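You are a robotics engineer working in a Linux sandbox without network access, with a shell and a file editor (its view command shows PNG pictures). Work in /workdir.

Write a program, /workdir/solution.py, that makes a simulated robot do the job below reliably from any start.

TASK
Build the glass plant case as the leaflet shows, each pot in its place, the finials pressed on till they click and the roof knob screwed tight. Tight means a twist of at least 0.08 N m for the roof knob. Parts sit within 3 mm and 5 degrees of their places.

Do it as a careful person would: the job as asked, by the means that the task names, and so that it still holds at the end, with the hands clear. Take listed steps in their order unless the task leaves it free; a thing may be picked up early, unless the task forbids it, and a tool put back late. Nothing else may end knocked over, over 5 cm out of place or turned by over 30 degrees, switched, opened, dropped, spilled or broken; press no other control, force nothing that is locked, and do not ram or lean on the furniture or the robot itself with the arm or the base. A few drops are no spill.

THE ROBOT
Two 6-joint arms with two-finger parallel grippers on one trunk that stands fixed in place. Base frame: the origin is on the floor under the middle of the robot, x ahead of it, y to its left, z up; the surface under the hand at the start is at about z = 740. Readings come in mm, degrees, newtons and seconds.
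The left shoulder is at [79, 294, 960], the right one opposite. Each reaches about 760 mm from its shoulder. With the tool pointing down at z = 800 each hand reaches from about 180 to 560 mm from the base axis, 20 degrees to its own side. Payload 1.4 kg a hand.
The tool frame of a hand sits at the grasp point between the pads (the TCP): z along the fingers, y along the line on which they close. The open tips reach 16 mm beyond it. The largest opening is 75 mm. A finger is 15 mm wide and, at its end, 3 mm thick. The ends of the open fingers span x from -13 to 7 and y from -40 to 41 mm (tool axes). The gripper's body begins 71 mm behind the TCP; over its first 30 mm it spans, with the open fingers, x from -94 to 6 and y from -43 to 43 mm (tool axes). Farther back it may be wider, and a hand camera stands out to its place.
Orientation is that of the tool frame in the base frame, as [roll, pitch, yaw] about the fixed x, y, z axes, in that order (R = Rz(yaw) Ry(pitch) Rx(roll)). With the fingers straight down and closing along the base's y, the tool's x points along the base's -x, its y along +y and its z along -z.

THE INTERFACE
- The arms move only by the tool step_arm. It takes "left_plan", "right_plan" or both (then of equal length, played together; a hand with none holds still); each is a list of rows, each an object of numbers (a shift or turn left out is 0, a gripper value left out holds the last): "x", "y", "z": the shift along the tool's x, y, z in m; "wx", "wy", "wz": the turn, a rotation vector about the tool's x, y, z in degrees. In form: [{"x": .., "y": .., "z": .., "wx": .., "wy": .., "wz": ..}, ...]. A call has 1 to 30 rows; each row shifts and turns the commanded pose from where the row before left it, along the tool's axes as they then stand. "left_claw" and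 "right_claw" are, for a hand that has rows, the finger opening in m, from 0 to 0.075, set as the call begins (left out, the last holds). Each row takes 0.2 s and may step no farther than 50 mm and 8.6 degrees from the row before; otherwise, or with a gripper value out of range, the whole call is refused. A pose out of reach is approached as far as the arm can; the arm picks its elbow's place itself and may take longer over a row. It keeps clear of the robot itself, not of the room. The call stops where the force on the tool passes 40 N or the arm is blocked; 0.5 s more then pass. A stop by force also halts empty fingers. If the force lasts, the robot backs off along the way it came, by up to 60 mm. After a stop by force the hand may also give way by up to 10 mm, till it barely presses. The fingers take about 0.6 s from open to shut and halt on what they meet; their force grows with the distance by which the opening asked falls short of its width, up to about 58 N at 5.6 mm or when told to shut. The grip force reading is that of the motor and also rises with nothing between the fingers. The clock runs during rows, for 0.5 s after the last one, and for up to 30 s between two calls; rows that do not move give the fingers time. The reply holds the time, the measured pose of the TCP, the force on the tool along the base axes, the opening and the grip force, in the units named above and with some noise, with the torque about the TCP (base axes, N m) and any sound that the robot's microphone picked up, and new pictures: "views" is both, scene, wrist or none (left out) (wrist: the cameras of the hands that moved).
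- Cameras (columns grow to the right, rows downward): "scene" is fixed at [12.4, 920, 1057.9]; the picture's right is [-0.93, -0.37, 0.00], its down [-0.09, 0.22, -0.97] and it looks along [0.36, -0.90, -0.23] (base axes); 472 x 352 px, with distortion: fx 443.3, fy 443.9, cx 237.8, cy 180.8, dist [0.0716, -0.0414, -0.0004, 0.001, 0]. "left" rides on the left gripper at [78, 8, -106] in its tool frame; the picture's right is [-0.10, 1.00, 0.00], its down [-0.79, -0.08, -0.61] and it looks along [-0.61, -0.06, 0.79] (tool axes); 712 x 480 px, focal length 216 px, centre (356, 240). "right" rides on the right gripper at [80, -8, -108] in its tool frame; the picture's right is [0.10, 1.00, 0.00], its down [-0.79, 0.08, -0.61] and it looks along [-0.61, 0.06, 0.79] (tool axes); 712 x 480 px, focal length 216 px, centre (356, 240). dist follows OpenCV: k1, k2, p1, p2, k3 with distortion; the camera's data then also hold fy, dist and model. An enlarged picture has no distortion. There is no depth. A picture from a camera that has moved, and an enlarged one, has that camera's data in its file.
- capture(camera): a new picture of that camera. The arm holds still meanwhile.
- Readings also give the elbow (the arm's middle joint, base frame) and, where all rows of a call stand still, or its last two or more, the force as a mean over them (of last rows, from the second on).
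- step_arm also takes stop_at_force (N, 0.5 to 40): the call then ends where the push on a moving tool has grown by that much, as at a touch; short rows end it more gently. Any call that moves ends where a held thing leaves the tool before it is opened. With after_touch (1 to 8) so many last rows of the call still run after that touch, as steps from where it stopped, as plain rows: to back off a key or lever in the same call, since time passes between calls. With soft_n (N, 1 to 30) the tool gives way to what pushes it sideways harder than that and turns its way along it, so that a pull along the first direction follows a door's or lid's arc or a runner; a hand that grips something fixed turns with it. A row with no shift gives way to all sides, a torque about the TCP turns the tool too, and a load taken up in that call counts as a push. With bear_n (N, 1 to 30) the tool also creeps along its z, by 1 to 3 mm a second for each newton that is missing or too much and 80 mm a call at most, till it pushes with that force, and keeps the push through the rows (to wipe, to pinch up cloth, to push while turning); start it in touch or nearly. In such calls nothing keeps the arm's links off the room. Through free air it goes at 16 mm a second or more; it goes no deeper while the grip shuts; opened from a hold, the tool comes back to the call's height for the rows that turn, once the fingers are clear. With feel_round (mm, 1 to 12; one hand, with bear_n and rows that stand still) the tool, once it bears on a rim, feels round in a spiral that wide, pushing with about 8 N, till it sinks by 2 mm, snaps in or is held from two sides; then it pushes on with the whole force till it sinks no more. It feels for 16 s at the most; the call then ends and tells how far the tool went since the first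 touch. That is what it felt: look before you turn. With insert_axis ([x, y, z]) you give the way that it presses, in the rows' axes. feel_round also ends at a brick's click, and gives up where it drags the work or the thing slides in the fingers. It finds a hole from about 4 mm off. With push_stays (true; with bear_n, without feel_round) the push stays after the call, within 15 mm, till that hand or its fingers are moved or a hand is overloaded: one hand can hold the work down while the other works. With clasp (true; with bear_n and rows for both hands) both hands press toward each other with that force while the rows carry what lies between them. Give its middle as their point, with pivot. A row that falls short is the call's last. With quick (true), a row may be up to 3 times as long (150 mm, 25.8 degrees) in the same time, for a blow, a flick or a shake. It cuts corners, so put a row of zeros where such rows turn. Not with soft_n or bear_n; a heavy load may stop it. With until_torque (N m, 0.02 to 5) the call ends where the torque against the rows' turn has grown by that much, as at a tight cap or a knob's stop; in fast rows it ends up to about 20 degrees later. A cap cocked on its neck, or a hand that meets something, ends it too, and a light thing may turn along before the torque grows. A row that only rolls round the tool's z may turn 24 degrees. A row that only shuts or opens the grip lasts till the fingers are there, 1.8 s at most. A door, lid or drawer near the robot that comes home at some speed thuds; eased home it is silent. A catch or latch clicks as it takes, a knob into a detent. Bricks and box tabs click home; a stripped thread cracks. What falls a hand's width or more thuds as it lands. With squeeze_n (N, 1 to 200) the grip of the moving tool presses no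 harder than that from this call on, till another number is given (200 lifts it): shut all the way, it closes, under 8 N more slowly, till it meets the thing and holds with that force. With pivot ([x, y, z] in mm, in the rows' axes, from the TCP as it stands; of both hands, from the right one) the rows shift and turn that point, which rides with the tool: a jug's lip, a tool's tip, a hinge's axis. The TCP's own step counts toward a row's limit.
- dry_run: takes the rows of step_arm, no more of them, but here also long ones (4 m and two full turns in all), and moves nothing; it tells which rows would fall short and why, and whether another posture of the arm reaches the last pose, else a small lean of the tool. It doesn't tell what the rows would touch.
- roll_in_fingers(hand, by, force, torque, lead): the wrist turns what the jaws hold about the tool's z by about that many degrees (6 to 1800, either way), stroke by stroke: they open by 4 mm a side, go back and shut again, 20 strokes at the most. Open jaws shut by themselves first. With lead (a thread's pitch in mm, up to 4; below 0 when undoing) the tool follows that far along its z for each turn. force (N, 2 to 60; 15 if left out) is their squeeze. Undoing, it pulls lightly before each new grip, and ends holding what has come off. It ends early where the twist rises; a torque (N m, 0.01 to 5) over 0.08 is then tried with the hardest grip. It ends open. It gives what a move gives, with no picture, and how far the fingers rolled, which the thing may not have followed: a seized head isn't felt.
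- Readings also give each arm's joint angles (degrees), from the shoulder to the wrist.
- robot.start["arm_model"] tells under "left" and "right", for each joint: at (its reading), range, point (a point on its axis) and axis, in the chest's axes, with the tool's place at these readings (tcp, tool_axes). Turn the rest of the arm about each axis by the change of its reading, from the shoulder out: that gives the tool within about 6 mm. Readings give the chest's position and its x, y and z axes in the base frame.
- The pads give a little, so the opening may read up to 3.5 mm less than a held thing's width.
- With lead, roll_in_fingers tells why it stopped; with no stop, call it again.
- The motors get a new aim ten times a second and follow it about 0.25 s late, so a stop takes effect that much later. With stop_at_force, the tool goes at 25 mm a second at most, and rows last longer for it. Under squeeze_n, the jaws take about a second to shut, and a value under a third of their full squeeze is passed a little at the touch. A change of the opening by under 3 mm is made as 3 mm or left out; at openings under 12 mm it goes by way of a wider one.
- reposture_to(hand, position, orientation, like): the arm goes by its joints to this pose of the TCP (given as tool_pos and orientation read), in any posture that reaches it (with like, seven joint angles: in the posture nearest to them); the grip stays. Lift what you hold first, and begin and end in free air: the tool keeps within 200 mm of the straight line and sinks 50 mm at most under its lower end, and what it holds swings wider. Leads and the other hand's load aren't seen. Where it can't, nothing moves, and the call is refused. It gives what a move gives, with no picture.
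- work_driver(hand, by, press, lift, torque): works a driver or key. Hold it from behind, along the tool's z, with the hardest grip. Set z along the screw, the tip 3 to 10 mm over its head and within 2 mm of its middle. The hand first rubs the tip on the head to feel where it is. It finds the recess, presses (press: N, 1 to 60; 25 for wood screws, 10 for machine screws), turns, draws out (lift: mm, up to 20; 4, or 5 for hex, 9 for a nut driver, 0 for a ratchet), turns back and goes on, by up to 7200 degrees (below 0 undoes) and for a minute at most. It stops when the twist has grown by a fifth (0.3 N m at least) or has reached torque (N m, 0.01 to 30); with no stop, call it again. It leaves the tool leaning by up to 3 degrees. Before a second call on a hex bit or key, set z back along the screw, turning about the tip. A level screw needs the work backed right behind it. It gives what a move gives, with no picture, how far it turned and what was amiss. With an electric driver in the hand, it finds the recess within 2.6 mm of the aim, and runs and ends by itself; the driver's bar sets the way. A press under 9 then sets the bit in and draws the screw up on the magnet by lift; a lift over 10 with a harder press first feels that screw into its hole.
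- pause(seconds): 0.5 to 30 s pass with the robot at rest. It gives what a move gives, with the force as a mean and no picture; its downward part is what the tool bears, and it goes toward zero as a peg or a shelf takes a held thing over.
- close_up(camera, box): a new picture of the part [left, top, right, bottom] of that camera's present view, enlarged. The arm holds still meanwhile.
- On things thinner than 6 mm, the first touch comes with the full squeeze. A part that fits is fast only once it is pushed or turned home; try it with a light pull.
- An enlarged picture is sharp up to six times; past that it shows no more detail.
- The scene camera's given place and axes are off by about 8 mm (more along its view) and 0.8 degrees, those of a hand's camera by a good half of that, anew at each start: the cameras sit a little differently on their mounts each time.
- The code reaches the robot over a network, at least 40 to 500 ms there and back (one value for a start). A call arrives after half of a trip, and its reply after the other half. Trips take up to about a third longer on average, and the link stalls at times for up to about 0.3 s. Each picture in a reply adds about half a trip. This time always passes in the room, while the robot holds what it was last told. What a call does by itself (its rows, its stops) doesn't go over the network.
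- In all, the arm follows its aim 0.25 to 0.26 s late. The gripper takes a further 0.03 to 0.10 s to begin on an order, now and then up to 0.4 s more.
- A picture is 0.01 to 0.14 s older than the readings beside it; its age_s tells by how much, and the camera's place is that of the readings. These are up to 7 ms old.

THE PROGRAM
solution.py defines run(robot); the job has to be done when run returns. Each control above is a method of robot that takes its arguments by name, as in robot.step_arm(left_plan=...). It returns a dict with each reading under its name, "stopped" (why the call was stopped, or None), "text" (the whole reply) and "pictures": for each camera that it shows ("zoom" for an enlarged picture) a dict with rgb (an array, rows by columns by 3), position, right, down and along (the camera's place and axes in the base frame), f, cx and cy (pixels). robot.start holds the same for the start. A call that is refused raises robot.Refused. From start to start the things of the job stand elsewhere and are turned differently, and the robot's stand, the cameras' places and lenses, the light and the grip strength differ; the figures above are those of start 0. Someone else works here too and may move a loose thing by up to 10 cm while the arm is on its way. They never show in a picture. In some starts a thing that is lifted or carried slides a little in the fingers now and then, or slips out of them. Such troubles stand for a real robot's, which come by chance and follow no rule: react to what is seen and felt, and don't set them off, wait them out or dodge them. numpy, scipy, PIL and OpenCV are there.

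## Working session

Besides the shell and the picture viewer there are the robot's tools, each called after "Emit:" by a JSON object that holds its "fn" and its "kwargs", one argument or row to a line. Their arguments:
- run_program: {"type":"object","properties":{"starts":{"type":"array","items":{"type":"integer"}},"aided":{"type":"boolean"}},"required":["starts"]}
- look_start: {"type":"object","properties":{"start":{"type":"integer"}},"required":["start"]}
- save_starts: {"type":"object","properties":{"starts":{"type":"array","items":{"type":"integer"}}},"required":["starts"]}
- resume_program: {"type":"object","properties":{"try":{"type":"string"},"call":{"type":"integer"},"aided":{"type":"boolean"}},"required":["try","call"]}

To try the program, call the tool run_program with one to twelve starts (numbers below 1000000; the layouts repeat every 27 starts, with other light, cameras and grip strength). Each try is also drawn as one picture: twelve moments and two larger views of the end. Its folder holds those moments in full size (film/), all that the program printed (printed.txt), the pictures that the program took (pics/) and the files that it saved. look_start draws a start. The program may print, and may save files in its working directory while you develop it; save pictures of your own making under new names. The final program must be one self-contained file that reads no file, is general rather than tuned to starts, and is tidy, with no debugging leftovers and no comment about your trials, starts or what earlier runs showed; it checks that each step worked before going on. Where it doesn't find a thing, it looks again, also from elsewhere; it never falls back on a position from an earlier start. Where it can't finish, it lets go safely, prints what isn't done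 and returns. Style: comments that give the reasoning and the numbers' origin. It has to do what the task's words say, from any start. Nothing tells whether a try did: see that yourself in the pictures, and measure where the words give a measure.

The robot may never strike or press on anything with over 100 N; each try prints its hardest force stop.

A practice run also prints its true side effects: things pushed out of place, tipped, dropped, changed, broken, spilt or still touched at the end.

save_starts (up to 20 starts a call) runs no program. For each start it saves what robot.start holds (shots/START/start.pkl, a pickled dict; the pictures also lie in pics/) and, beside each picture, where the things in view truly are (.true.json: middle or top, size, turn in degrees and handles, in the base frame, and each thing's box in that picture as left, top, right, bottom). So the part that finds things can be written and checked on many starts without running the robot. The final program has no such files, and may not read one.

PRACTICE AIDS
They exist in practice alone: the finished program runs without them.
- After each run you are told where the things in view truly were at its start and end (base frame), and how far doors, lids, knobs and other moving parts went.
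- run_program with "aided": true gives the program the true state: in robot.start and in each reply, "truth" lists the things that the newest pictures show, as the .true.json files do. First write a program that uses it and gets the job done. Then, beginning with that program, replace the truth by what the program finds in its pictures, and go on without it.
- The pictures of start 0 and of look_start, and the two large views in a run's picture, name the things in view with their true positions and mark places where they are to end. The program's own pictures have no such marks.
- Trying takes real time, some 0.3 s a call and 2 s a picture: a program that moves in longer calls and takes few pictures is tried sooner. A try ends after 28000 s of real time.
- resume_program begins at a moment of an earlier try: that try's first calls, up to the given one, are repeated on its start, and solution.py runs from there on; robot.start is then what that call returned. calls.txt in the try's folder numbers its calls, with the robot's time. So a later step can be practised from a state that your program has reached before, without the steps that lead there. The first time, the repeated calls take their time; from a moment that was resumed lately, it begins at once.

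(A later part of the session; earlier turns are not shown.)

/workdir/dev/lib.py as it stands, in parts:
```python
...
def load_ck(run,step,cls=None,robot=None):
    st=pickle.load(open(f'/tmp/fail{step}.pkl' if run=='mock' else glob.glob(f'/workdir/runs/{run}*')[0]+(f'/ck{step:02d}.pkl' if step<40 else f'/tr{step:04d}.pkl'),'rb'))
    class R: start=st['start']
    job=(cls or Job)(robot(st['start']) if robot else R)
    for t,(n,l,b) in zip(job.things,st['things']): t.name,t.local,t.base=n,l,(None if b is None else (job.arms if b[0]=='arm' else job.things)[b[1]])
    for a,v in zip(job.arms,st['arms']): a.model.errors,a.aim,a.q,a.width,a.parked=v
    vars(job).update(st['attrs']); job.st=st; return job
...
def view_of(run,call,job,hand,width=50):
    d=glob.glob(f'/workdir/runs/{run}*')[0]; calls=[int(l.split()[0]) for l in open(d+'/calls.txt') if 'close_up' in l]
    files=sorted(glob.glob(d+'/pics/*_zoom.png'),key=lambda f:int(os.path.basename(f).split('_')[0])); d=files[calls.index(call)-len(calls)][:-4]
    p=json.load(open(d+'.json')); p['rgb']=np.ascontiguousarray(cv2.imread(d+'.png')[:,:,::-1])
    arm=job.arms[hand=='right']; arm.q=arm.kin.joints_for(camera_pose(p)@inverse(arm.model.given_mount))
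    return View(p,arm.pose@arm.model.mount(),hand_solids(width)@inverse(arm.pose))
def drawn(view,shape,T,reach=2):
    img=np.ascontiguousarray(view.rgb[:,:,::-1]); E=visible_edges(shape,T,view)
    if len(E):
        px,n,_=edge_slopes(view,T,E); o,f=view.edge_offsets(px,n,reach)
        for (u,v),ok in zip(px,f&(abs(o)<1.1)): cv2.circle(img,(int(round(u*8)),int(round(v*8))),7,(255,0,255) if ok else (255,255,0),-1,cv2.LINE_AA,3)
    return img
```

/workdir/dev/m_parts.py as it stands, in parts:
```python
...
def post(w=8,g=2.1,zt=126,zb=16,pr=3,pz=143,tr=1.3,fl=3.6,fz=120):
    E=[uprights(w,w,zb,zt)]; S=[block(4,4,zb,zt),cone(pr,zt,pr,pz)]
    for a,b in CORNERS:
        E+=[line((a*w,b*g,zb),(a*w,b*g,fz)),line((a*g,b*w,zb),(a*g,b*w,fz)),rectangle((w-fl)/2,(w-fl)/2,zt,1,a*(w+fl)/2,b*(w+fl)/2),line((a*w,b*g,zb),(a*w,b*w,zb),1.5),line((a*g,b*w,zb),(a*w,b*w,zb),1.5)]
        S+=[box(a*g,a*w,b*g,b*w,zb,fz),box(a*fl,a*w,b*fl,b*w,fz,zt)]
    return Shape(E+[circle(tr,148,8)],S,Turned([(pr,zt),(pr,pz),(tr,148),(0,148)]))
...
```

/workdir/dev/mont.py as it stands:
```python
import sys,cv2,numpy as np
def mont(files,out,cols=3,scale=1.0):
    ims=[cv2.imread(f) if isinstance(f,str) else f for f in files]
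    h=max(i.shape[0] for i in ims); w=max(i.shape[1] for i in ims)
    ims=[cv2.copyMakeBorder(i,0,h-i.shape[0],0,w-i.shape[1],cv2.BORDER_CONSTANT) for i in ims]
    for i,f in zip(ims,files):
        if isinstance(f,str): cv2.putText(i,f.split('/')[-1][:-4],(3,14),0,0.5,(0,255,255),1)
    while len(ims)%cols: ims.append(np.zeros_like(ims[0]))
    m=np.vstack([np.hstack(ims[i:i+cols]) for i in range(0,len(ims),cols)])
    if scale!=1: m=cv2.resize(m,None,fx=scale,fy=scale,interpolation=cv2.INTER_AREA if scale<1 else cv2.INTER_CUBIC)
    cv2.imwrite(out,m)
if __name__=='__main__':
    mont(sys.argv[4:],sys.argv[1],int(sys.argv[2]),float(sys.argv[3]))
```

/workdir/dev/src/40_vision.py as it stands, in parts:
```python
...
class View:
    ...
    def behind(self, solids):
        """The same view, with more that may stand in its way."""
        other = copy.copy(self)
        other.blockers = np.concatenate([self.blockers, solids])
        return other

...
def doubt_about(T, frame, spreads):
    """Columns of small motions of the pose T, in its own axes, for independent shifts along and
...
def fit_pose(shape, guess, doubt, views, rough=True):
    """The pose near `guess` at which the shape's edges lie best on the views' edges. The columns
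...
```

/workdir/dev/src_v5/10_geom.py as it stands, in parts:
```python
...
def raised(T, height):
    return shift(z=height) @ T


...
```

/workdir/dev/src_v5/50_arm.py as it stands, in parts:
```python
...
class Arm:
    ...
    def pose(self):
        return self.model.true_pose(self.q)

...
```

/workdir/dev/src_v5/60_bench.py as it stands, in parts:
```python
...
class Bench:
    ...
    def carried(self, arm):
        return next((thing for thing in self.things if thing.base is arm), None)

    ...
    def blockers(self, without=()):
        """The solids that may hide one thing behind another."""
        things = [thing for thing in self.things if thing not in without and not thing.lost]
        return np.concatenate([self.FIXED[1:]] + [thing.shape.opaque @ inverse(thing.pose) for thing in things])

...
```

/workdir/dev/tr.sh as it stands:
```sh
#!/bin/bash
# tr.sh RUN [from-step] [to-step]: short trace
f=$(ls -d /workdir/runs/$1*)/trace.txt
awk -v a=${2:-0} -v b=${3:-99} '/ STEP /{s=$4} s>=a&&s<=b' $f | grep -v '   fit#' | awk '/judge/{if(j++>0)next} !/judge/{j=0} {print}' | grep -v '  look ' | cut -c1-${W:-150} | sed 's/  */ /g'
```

```bash
cd /workdir/dev; cat src/70_plan.py; ls ../runs/048*/pics | tail; tail -20 ../runs/048*/trace.txt; ls *.py /tmp/*.py
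```

```text
# ---------------------------------------------------------------------------------------------
# Planning: which hand takes a part in which way, and where the plinth has to stand for that
# ---------------------------------------------------------------------------------------------

LIFT = 26  # a part is lifted straight by this much: the holders' holes are up to 20 mm deep
THREAD = 5.2  # how far the knob sinks as it is screwed on, in about six turns
DETOUR = 0.9  # the cost of putting a part down on the way; an easy hold costs about 0.3


class Seat:
    """A place for a part, on the table or in a `base`.

    entry:  how far above that place the part may first touch what guides it
    aim:    how well it has to be aimed there
    home:   a part that comes to rest lower than this is in; one that rests higher is caught
    guides: the kinds of things in the base that tell best where the place is
    """

    def __init__(self, local, base=None, entry=0.0, aim=0.8, home=3.5, guides=()):
        self.local, self.base = local, base
        self.entry, self.aim, self.home, self.guides = entry, aim, home, guides

    @property
    def pose(self):
        return self.base.pose @ self.local if self.base else self.local


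class Leg:
    """One carry: the arm, its pose in the part's frame, its opening, and the seat with the spin
    about z at which the part arrives there. `choice` is the hold's place in a table of costs."""

    def __init__(self, arm, grip, opening, seat, spin=np.eye(4), choice=None):
        self.arm, self.grip, self.opening = arm, grip, opening
        self.seat, self.spin, self.choice = seat, spin, choice


def raked(thing, frames):
    """Where the middle of a small part ends when the frame that lies round it is moved there."""
    inside = np.clip(place_of(inverse(frames), thing.middle), (-57, -32, 0), (57, 32, 40))
    return (frames[..., :3, :3] @ inside[..., None])[..., 0] + frames[..., :3, 3]


class Planner(Survey):
    def __init__(self, robot):
        super().__init__(robot)
        plinth = self.plinth
        self.kept_clear = []  # solids over the ways of the plinth and the rack
        self.coming = np.zeros((0, PLANES, 4))  # the room that the finished case will take
        self.rack_home = None  # where the rack stood before it was pulled
        self.rng = np.random.default_rng(0)
        self.sockets = [Seat(shift(x, y, 7), plinth, 17, home=6) for x, y in SOCKETS]
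        # A pane has to pass the posts' pins, which end 131 mm above the plinth's top.
        groove = functools.partial(Seat, base=plinth, entry=131, home=5, guides=(PLINTH, POST))
        self.grooves = {LONG_PANE: [groove(shift(0, y, 24)) for y in (55, -55)],
                        SHORT_PANE: [groove(flat_pose(x, 0, 24, 90)) for x in (80, -80)]}
        self.pins = [Seat(shift(x, y, 144), plinth, 11, home=6, guides=(FRAME, POST)) for x, y in SOCKETS]
        self.seats = {GRID: Seat(shift(z=6), plinth, 18, 1.1),
                      FRAME: Seat(shift(z=134), plinth, 21, 1.0, guides=(POST,)),
                      ROOF: Seat(shift(z=137), plinth, 29, 1.1, 3, (FRAME,)),
                      KNOB: Seat(shift(z=199.5 + THREAD), plinth, 3, 0.6, 1.3, (FRAME, FINIAL))}
        slots = [Seat(pane.local, self.rack, 20, home=6) for pane in self.panes]
        holes = [Seat(post.local, self.stand, 17, home=6) for post in self.posts]
        self.holes = {POST: holes + self.sockets, SHORT_PANE: slots[:2], LONG_PANE: slots[2:]}

    def ease(self, kind, poses, rise, solids=None):
        """Costs [pose, arm, spin, grip] of holding a thing at these poses: for joints near their
        limits, a leaning hand and, if solids are given, little room and a blocked view."""
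        poses = np.reshape(poses, (-1, 4, 4))
        upright = lean_of(poses[0]) < 45
        spins = kind.spins if upright else kind.spins[:1]
        usable = kind.level | (not upright)
        tools = poses[:, None, None] @ spins[:, None] @ kind.grips[usable]
        path = np.array([tools, tools @ shift(z=-kind.back), raised(tools, rise)])
        costs = np.full((len(poses), 2, len(spins), len(usable)), np.inf)
        for index, arm in enumerate(self.arms):
            q = arm.joints_for(path)
            slack = arm.kin.slack(q).min(0)
            cost = np.where(slack > 1.5, np.exp(-np.abs(slack) / 7), np.inf) + ((180 - lean_of(tools)) / 90) ** 2
            for opening in np.unique(kind.openings) if solids is not None else ():
                some = np.isfinite(cost) & (kind.openings[usable] == opening)
                if some.any():
                    room = self.clearance(arm, q[:, some], opening, solids).reshape(3, -1).min(0)
                    cost[some] += np.where(room > -1, 0.9 * np.exp(-np.abs(room + 1) / 4), np.inf)
                    eyes = place_of(path[1][some], arm.model.given_mount[:3, 3])
                    cost[some] += np.mean([hidden(solids, point, eyes, -1)
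                                           for point in apply(poses[0], thinned(kind.shape.hull, 7))], 0)
            costs[:, index][..., usable] = cost
        costs[..., kind.exact:] += 0.15
        return costs + 0.6 * kind.askew

    def takeable(self, thing, solids):
        return np.isfinite(self.ease(thing.kind, thing.pose, LIFT, solids)).any()

    def loose(self):
        """The parts that lie on the table by themselves."""
        return [thing for thing in self.things
                if len(thing.kind.grips) and not (thing.base or thing.lost or thing is self.plinth)]

    def is_free(self, seat):
        return all(norm(thing.pose[:3, 3] - seat.pose[:3, 3]) > 5 for thing in self.things)

    def ground(self, without=()):
        """The things on the table as plain boxes."""
        return [thing.shape.bounds @ inverse(thing.pose) for thing in self.things
                if not (thing in without or thing.base or thing.lost)]

    def spots(self, thing):
        """Free seats where a part may be put down and taken anew. Room that is kept clear is only
        used if there is no other."""
        holes = [seat for seat in self.holes.get(thing.kind, ()) if self.is_free(seat)]
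        if thing.kind in self.holes and (thing.kind is not POST or thing.base in (self.stand, self.plinth)):
            return holes
        x, y, yaw = self.rng.uniform((200, -560, 0), (680, 600, 360), (16000, 3)).T
        yaw[::2] = 90 * np.round(yaw[::2] / 90)  # a large part fits best along the table's edge
        stances = np.array([thing.kind.stances[0], thing.stance(thing.pose)])
        poses = flat_pose(x, y, TABLE, yaw) @ stances[self.rng.integers(0, 2, len(x))]
        poses = poses[norm(poses[:, :2, 3] - thing.pose[:2, 3], axis=1) > 15]
        for avoided in (self.ground([thing]), self.kept_clear):
            free = poses
            for point in (thing.shape.middle, *self.rng.permutation(thing.shape.filling)):
                points = place_of(free, point) * [1, 1, 0] + [0, 0, TABLE + 5]
                free = free[(depth_outside(np.array(avoided), points) > 12) & (self.on_mat(points) > 3)]
            poses = free if len(free) > 2 or avoided is not self.kept_clear else poses
        return holes + [Seat(pose, aim=4, home=6) for pose in poses[:200]]

    def plan(self, thing, seat, detour=DETOUR, failed=(), held=None):
        """The next leg towards the seat: straight there, or to a spot where it can be taken in a
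        better way or by the other hand. Without a seat, just to any free spot. The legs that have
        `failed` blur the costs, so that they are not tried over and over. `held` is the leg under way."""
        kind, now = thing.kind, self.solids([thing])
        later = now if seat else np.concatenate([now, self.coming])

        def costs_at(seat, solids=now):
            costs = self.ease(kind, seat.pose, max(seat.entry + 12, LIFT), solids)[0]
            if seat is self.seats[KNOB]:  # the hand has to go on turning from there
                costs = costs + 0.15 * sum(np.isinf(np.roll(costs, spins, 1)) for spins in range(1, 11))
            if seat.base:
                costs[..., kind.exact:] = np.inf
            for leg in filter(None, failed):
                costs[leg.choice[0], :, leg.choice[2]] += 0.6 if leg.seat is seat else 0.15
            return costs + self.rng.uniform(0, 0.15 * len(failed), costs.shape)

        if held:
            here = np.full((2, kind.fold, len(kind.grips)), np.inf)
            here[held.choice] = 0
        else:
            here = costs_at(Seat(thing.pose))
        start, best = here.min(1), (np.inf,)
        if seat:
            there = costs_at(seat)
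            end = there.min(1)
            best = ((start + end).min(), seat, there)

        def by_way_of(costs):
            hold = costs.min(-2)
            onward = (hold + end).min((-2, -1)) if seat else hold.min((-2, -1))
            # Where no single stop will do, one that gets the part into easy reach is a step ahead,
            # the more so if it can be stood upright from there.
            ahead = (hold + np.where(kind.level & (lean_of(kind.grips) > 120), 4, 6)).min((-2, -1))
            return (start + hold).min((-2, -1)) + np.minimum(onward, ahead) + detour

        if not seat or best[0] > start.min() + end.min() + detour:
            spots = self.spots(thing)
            rough = [by_way_of(self.ease(kind, spot.pose, LIFT)[0]) for spot in spots]
            for count, index in enumerate(np.argsort(rough)[:60]):
                costs = costs_at(spots[index], later)
                best = min(best, (by_way_of(costs), spots[index], costs), key=lambda way: way[0])
                if count >= 8 and best[0] < 5:
                    break
        if not np.isfinite(best[0]):
            raise Trouble("no hand can carry the %s" % thing.name)
        _, seat, there = best
        arm, grip = np.unravel_index((start + there.min(1)).argmin(), start.shape)
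        first, last = here[arm, :, grip].argmin(), there[arm, :, grip].argmin()
        return Leg(self.arms[arm], kind.spins[first] @ kind.grips[grip], kind.openings[grip], seat,
                   kind.spins[last] @ inverse(kind.spins[first]), (arm, first, grip))

    def hardest(self, kind, seats):
        """Of the free seats the one that is hardest to reach: it goes first, while there is room."""
        seats = [seat for seat in seats if self.is_free(seat)]
        costs = self.ease(kind, [seat.pose for seat in seats], seats[0].entry + 12)
        arm = self.ease(kind, [thing.pose for thing in self.things if thing.kind is kind and thing.base is not self.plinth],
                        LIFT).min((0, 2, 3)).argmin()
        return seats[costs[:, arm, :, :kind.exact].min((1, 2)).argmax()]

    def turnable(self, arm, tools, knob):
        q = arm.joints_for(tools)
        return (arm.kin.slack(q) > 2) & (self.clearance(arm, q, 40, self.solids([knob])) > 1)

    def stroke(self, knob):
        """The arm and the tool poses for the longest clockwise turn of the knob. The fingers are
        44 mm off the wrist's axis, so turning takes reach, of which a leaning hand has more. They
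        hold deep, since the knob will sink."""
        ways = []
        for arm, lean in itertools.product(self.arms, (0, 15, 30)):
            grip = pinches((0, 0, 18 - THREAD), 7, (lean,))[0] @ shift(x=3)
            tools = knob.pose @ turn(Z_AXIS, -np.arange(0, 540, 6)) @ grip
            fine = self.turnable(arm, tools, knob) & self.turnable(arm, tools @ shift(z=-KNOB.back), knob)
            for first in np.flatnonzero(fine[:60]):
                count = np.logical_and.accumulate(fine[first:first + 26]).sum()
                ways.append((6 * count - 2 * lean, arm, tools[first:first + count]))
        if not ways:
            raise Trouble("no hand can turn the knob")
        return max(ways, key=lambda way: way[0])[1:]

    def slide_leg(self, thing, handle, goal, solids):
        """The cost and the leg for sliding a thing to a goal by a handle that is part of it."""
        kind, poses = handle.kind, between(thing.pose, goal, np.linspace(0, 1, 3)) @ inverse(thing.pose) @ handle.pose
        costs = sum(self.ease(kind, pose, 0, solids)[0] for pose in poses)
        arm, spin, grip = np.unravel_index(costs.argmin(), costs.shape)
        return costs.min(), Leg(self.arms[arm], kind.spins[spin] @ kind.grips[grip], kind.openings[grip], Seat(goal))

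    def rake_way(self, thing, solids):
        """How the frame may serve to draw in a small part that lies out of reach: the seat at
        which it is laid round the part and the one to which it is pulled, or None."""
        base = min((arm.kin.base for arm in self.arms), key=lambda base: norm(thing.middle[:2] - base))
        yaw, x, y, aside, pull = combinations(range(0, 180, 15), (-43, 0, 43), (-21, 0, 21), range(-30, 31, 15), (60, 90))
        far = flat_pose(*thing.middle[:2], TABLE, yaw) @ shift(-x, -y)
        way = turn(Z_AXIS, bearing(base - thing.middle[:2]) + aside)[:, :3, 0] * pull[:, None]
        near = shift(*way.T) @ far
        drawn = norm(raked(thing, near)[:, :2] - base, axis=1)
        fits = drawn < 660
        for part in np.linspace(0, 1.2, 7):
            points = apply(shift(*part * way[fits].T) @ far[fits], rectangle(92, 67, 5, 8)[:, :3])
            fits[fits] = depth_outside(solids[1:], points).min(1, initial=99) > 9
        for index in np.flatnonzero(fits)[np.argsort(norm(far[fits, :2, 3] - base, axis=1))[:10]]:
            frame = Thing("frame", FRAME, far[index])
            if self.slide_leg(frame, frame, near[index], solids)[0] < 4:
                return Seat(far[index], entry=2 * (thing.middle[2] - TABLE), aim=3, home=6), near[index]
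        return None

    def rack_site(self):
        """Where the rack has to stand for the farthest pane in it, and to free the pots behind it;
        with the last pane it goes back. The wrist lies in the plane of a pane that the hand grips,
        so no lean of the hand helps with one that is out of reach."""
        now, family = self.rack.pose, self.family(self.rack)
        home = now if self.rack_home is None else self.rack_home
        pane = max(family[1:], key=lambda pane: pane.local[1, 3])
        pulls = np.arange(0, 200, 8)
        # A pull may end 14 mm short, since the pane rocks in its slot and the arm gives.
        sites, ends = (np.concatenate([[now], home @ shift(y=-ways)]) for ways in (pulls, np.maximum(pulls - 14, 0)))
        groove = self.hardest(pane.kind, self.grooves[pane.kind])
        there = np.minimum(self.ease(pane.kind, groove.pose, groove.entry + 12).min(2), 2)
        costs = (np.maximum(self.ease(pane.kind, ends @ pane.local, LIFT).min(2), 0.22) + there).min((1, 2))
        costs += gap(home, sites)[0] / (500 if family[2:] else 60) + 0.2 * (np.arange(len(sites)) > 0)
        rack = np.concatenate([thing.shape.solids @ inverse(thing.pose) for thing in family]) @ now
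        behind = [pot for pot in self.loose() if pot.kind is POT and place_of(inverse(home), pot.middle)[1] > 50]
        for index in np.argsort(costs):
            if all(self.takeable(pot, np.concatenate([self.FIXED, rack @ inverse(ends[index])])) for pot in behind):
                return sites[index]
        return sites[costs.argmin()]

    def swept(self, thing, goal):
        return list(thing.shape.bounds @ inverse(between(thing.pose, goal, np.linspace(0, 1, 8))))

    def in_the_way(self, thing, goal, room=10):
        solids = np.array(self.swept(thing, goal))
        others = [other for other in self.things if not (other is thing or other.base or other.lost)]
        return [other for other in others
                if depth_outside(solids, apply(other.pose, other.shape.filling) * [1, 1, 0] + [0, 0, TABLE + 5]).min() < room]

    def site_costs(self, sites):
        """How hard the building is with the plinth at each of these poses."""
        total = np.zeros(len(sites))
        jobs = [(POST, self.sockets), *self.grooves.items(), (FINIAL, self.pins)]
        for kind, seats in jobs + [(kind, [self.seats[kind]]) for kind in (FRAME, ROOF, KNOB)]:
            # Panes can't be handed over, and posts only by way of a socket.
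            holder = {POST: self.stand, LONG_PANE: self.rack, SHORT_PANE: self.rack}.get(kind)
            extra = np.zeros(2)
            if holder:
                extra[np.argmax([norm(holder.middle[:2] - arm.kin.base) for arm in self.arms])] = 1 if kind is POST else 9
            for seat in seats:
                costs = self.ease(kind.sparse, sites @ seat.local, seat.entry + 12).min((2, 3))
                # A seat that is only just in reach may turn out not to be.
                total += np.minimum((costs + 3 * np.maximum(costs - 0.4, 0) + extra).min(1), 9)
        return total

    def best_site(self, stuck):
        """Where the plinth should stand, and the leg that drags it there (None if it does).
        Things in the way can be put aside, except those that are `stuck`."""
        plinth, now = self.plinth, self.plinth.pose
        x, y, spin = combinations(range(280, 470, 20), range(-60, 260, 24), range(-36, 37, 12))
        sites = flat_pose(x, y, TABLE, yaw_of(now) + spin)
        holders = self.swept(self.rack, self.rack_site())
        holders += [thing.shape.bounds @ inverse(thing.pose) for thing in (self.stand, self.easel)]
        points = apply(sites, plinth.shape.filling[plinth.shape.filling[:, 2] < 5] + (0, 0, 5))
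        room, inside = depth_outside(np.array(holders), points).min(1), self.on_mat(points).min(1)

        # Pulled by a wall, the plinth swings round like a trailer; its weight bears about 100 mm
        # from its middle. A hold will do if that swing is about the wanted one.
        holds = (PLINTH.spins[:, None] @ PLINTH.grips).reshape(-1, 4, 4)
        held = place_of(holds, (0, 0, 7))
        lever, way = held @ now[:3, :3].T, apply(sites, held) - apply(now, held)
        before, length = wrapped(bearing(lever) - bearing(way)), norm(lever[:, :2], axis=1)
        decay = np.exp(-norm(way, axis=2) * length / (length ** 2 + 100 ** 2))
        swing = 2 * np.degrees(np.arctan(np.tan(np.radians(before) / 2) * decay)) - before
        awkward = ((swing - spin[:, None]) / 8) ** 2 + (before / 110) ** 4

        keep = (room > 12) & (inside > -22) & (awkward.min(1) < 1.5)  # the table has a rim beyond the mat
        keep &= (gap(now, sites)[0] > 18) | (spin != 0)  # a drag is not more exact than that
        sites, awkward = sites[keep], awkward[keep]
        costs = (self.site_costs(sites) + gap(now, sites)[0] / 250 + np.exp(-room[keep] / 20)
                 + np.maximum(-inside[keep], 0) / 30)
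        best = (self.site_costs(now[None])[0] - 0.7, None)
        here = self.ease(PLINTH, now, 0, self.solids([plinth]))[0].reshape(2, -1)
        for index in np.argsort(costs)[:40]:
            site = sites[index]
            others = self.in_the_way(plinth, site)
            cost = costs[index] + sum(np.inf if other in stuck else 0.3 + other.shape.radius / 100
                                      for other in others)
            if cost < best[0]:
                there = self.ease(PLINTH, site, 0, self.solids([plinth] + others))[0].reshape(2, -1)
                hold = here + there + awkward[index]
                arm, grip = np.unravel_index(hold.argmin(), hold.shape)
                leg = Leg(self.arms[arm], holds[grip], PLINTH.openings[0], Seat(site))
                best = min(best, (cost + hold.min() / 2, leg), key=lambda way: way[0])
        return best[1]
214_zoom.json
214_zoom.png
215_zoom.json
215_zoom.png
216_zoom.json
216_zoom.png
[0 164s] begin 06:11:32
[171 164s] STEP 8 the posts
[171 164s] pose [ 559.84 -171.13  886.67] F [-1.1  0.6 -1.2] w 14.9
/tmp/a.py
/tmp/e.py
/tmp/t1.py
/tmp/x.py
base.py
build.py
calls.py
cfg.py
e1.py
e2.py
edit.py
exp1.py
exp2.py
exp3.py
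fit0.py
layouts.py
lib.py
m_cal.py
m_cal2.py
m_finger.py
m_parts.py
m_plat.py
m_plinth.py
m_small.py
meas.py
mkworlds.py
mock.py
mont.py
ortho.py
parts0.py
shapefit.py
showlog.py
t1.py
t2.py
t_a.py
t_b2.py
t_brass.py
t_cal.py
t_cal2.py
t_det.py
t_det2.py
t_fin.py
t_first.py
t_fit.py
t_fit2.py
t_fp.py
t_fp2.py
t_kin.py
t_knobseat.py
t_kp.py
t_pot.py
t_rack.py
t_rake.py
t_route.py
t_self.py
t_site.py
t_sur.py
t_w.py
x1.py
x2.py
x3.py
x_err.py
xcommon.py
xdev.py
```

```bash
cd /workdir/dev; cat /tmp/x.py; python3 mont.py /tmp/m.png 3 0.7 ../runs/048*/pics/21[456]_zoom.png; tail -5 ../runs/048*/calls.txt | cut -c1-200; W=200 ./tr.sh 047_start29 8 8 | head -30
```

```text
arm=job.arms[1]; arm.note(arm.robot.robot.start); arm.resync(); log('pose',arm.pose[:3,3],'F',arm.force,'w',arm.width)
v=arm.view(); v=arm.view(job.stand.middle+(-60,0,20),70); arm.robot.close_up(camera='scene',box=[100,60,330,230])
179 314.3 s step_arm
180 316.0 s step_arm
181 316.2 s close_up
182 316.6 s close_up
183 316.9 s close_up
[171 230s] STEP 8 the posts
[171 230s] leg post right from [ 558. -174. 857.] lean 24 to [383. 122. 859.] lean 24 plinth
[174 233s] judge post stand 0.87 [ 628.2 -182.8 741.3] [0.33 0.33 0.33]
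[181 244s] TROUBLE the right hand lost its load
[190 253s] judge post 0.41 [260.5 85.81 747.86] [0.33 0.33 0.33]
[192 255s] judge post 0.40 [472.75 17.57 748.08] [0.33 0.33 0.33]
[194 257s] judge post 0.36 [260.03 85.29 746.46] [0.33 0.33 0.33]
[196 259s] judge post 0.32 [262.92 66.39 749.36] [0.33 0.33 0.33]
[198 261s] judge post 0.48 [255.57 68.64 748.04] [0.33 0.33 0.33]
[198 262s] find post True [254. 6.]
[198 262s] leg post left from [254. -25. 758.] lean 0 to [282. 271. 758.] lean 0 table
[201 268s] judge post 0.30 [260.08 80.54 747.84] [0.33 0.33 0.33]
[201 269s] leg frame left from [454. -0. 758.] lean 15 to [390. 587. 758.] lean 15 table
[203 271s] judge frame 0.75 [360.25 -3.43 741.84] [0.33 0.33 0.33]
[203 271s] leg frame left from [357. -58. 758.] lean 15 to [453. 536. 758.] lean 15 table
[205 274s] judge frame 0.78 [360.89 -2.71 741.93] [0.33 0.33 0.33]
[215 290s] lowered h 1.6 lag 6.8 F [ 0.1 -0.3 12.5]
[217 293s] leg post left from [276. 30. 758.] lean 0 to [312. 270. 758.] lean 0 table
[221 299s] judge post 0.47 [260.32 62.26 748.28] [0.33 0.33 0.33]
[223 302s] judge post 0.50 [258.65 218.29 748.24] [0.33 0.33 0.33]
[225 304s] judge post 0.49 [259.48 230.13 748.19] [0.33 0.33 0.33]
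[225 304s] find post True [259. 136.]
[225 304s] leg post left from [259. 91. 759.] lean 31 to [481. 282. 866.] lean 59 plinth
[227 305s] judge post 0.52 [259.04 209.77 748.02] [0.33 0.33 0.33]
[229 309s] TROUBLE the post has moved
[229 310s] leg post left from [259. 250. 759.] lean 31 to [481. 282. 866.] lean 59 plinth
[231 312s] judge post 0.30 [252.16 123.61 749.76] [0.33 0.33 0.33]
[233 315s] judge post 0.31 [250.82 17.61 747.66] [0.33 0.33 0.33]
[237 320s] judge post 0.32 [251.96 -8.63 748.59] [0.33 0.33 0.33]
[239 322s] judge post 0.56 [251.6 356.52 748.24] [0.33 0.33 0.33]
```

View /tmp/m.png

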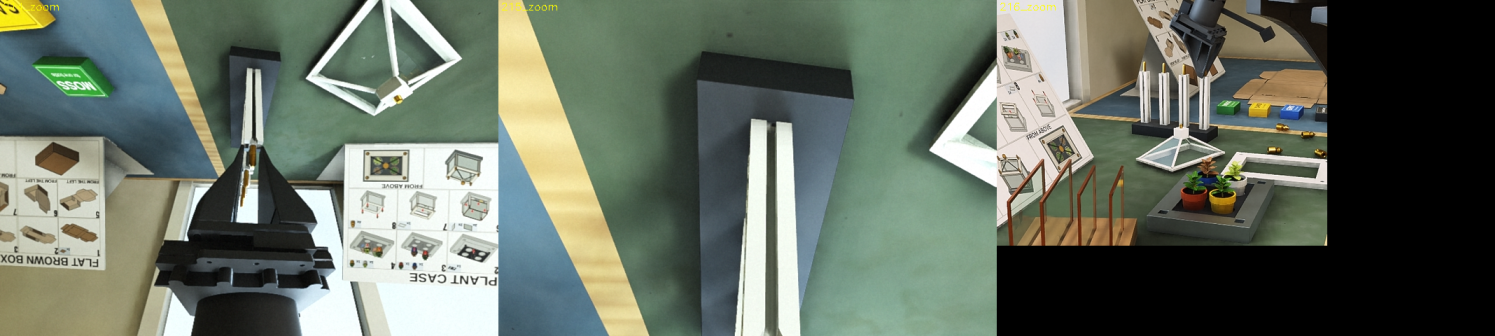

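```bash
cd /workdir/dev; cat > t_lift.py <<'E'
from lib import *
job=load_ck('047_start29',181); j0=load_ck('047_start29',8)
arm=job.arms[1]; post=job.carried(arm); print(post.local[:3,3], arm.held_width)
vs=[view_of('048',c,job,'right',14.9) for c in (181,182)]
for h,t in zip(job.things,j0.things):
    if t is j0.stand: print(h.pose[:3,3])
print('held pose',post.pose[:3,3])
bl=job.blockers([post]); vs=[v.behind(bl) for v in vs]
for name,views in (('whole',vs[:1]),('foot',vs[1:]),('both',vs)):
  for down,sd in ((0,8),(0,14),(10,10),(14,10)):
    g=raised(post.pose,-down)
    doubt=np.hstack([doubt_about(g,arm.pose,[1.2,0.4,1.2,0.6,1.5,0.6]),np.diag([0,0,sd,0,0,0])])
    f=fit_pose(post.shape,g,doubt,views); print(name,down,sd,f.pose[:3,3]-post.pose[:3,3],'%.2f'%f.share,f.count,'%.1f'%f.surprise,f.spread)
cv2.imwrite('/tmp/m.png',np.hstack([drawn(v,post.shape,f.pose) for v in vs]))
E
./py t_lift.py; sed -n '/def post_shape/,/^def /p;/def pane_shape/,/^def /p;/def rack_shape/,/^def /p' src/30_parts.py
```

```text
[ 46.27  -0.   103.44] 0.0
[ 628.2  -182.76  740.  ]
held pose [ 559.72 -171.48  773.41]
whole 0 8 [ -2.24  -2.47 -22.81] 0.70 153 3.7 [0.51 0.19 0.79 0.12 0.39 0.5 ]
whole 0 14 [ -2.41  -2.57 -27.62] 0.77 165 3.1 [1.01 0.21 0.75 0.12 0.57 0.5 ]
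whole 10 10 [ -2.56  -2.56 -27.46] 0.75 163 3.0 [1.01 0.21 0.73 0.12 0.55 0.5 ]
whole 14 10 [  0.59  -2.77 -27.4 ] 0.80 172 2.7 [0.55 0.2  0.75 0.11 0.37 0.5 ]
foot 0 8 [-2.14 -2.   -8.92] 0.82 108 2.7 [1.03 0.12 1.87 0.1  0.75 0.28]
foot 0 14 [ -1.33  -2.42 -23.56] 0.86 124 2.9 [1.02 0.12 1.52 0.08 0.68 0.28]
foot 10 10 [ -1.56  -2.4  -23.23] 0.86 124 2.8 [1.   0.12 1.49 0.08 0.66 0.27]
foot 14 10 [ -1.55  -2.41 -23.27] 0.86 124 2.6 [0.99 0.12 1.48 0.08 0.64 0.27]
both 0 8 [ -2.09  -2.43 -22.48] 0.75 273 3.7 [0.27 0.08 0.49 0.06 0.23 0.26]
both 0 14 [ -1.99  -2.43 -22.62] 0.76 278 3.0 [0.27 0.08 0.49 0.06 0.23 0.26]
both 10 10 [ -1.88  -2.43 -22.78] 0.76 276 2.8 [0.28 0.08 0.5  0.06 0.23 0.26]
both 14 10 [  0.38  -2.59 -26.11] 0.84 306 3.1 [0.23 0.08 0.46 0.05 0.19 0.26]
def post_shape():
    edges = [uprights(8, 8, 17, 127), uprights(6, 6, 2, 17, 3), rectangle(6, 6, 0, 3)]
    opaque = [block(4, 4, 17, 127), block(6, 6, 0, 17), cone(2.95, 127, 2.95, 145)]
    for a, b in CORNERS:
        edges += [line((8 * a, 1.95 * b, 17), (8 * a, 1.95 * b, 120), 8),
                  line((1.95 * a, 8 * b, 17), (1.95 * a, 8 * b, 120), 8),
                  rectangle(2.3, 2.3, 127, 1.5, 5.7 * a, 5.7 * b),
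                  line((8 * a, 1.95 * b, 17), (8 * a, 8 * b, 17), 1.5),
                  line((1.95 * a, 8 * b, 17), (8 * a, 8 * b, 17), 1.5)]
        opaque += [box(1.95 * a, 8 * a, 1.95 * b, 8 * b, 17, 120),
                   box(3.4 * a, 8 * a, 3.4 * b, 8 * b, 120, 127)]
    return Shape(edges, [block(8, 8, 0, 127), block(3, 3, 127, 148)],
                 Turned([(2.95, 127), (2.95, 145), (1.2, 148), (0, 148)]), opaque)


def pane_shape(half):
def pane_shape(half):
    inner = half - 4.5  # the glass has a red-brown border
    edges = [rectangle(half, 1.5, 108, 3), rectangle(half, 1.5, 0, 6), uprights(half, 1.5, 0, 108),
             uprights(inner, 1.5, 4.5, 103.5, 6)]
    edges += [line((-inner, y, z), (inner, y, z), 6) for y in (1.5, -1.5) for z in (4.5, 103.5)]
    # In the hand a pane is seen edge on, and only its corners tell where it is in its own plane.
    edges += [line((x, -1.4, z), (x, 1.4, z), 0.35) for x in (half, -half) for z in (0, 108)]
    border = [block(half, 1.5, 103.5, 108), block(half, 1.5, 0, 4.5)]
    border += [box(s * half, s * inner, -1.5, 1.5, 0, 108) for s in (1, -1)]
    return Shape(edges, [block(half, 1.5, 0, 108)], opaque=border)


def frame_shape():
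def rack_shape():
    slots = [rectangle(52.5 if y < 0 else 77.5, 2.1, 25, y=y) for y in SLOTS]
    return Shape(slab_edges(86, 70, 0, 25) + slots, [block(86, 70, 0, 25)])


def stand_shape():
```

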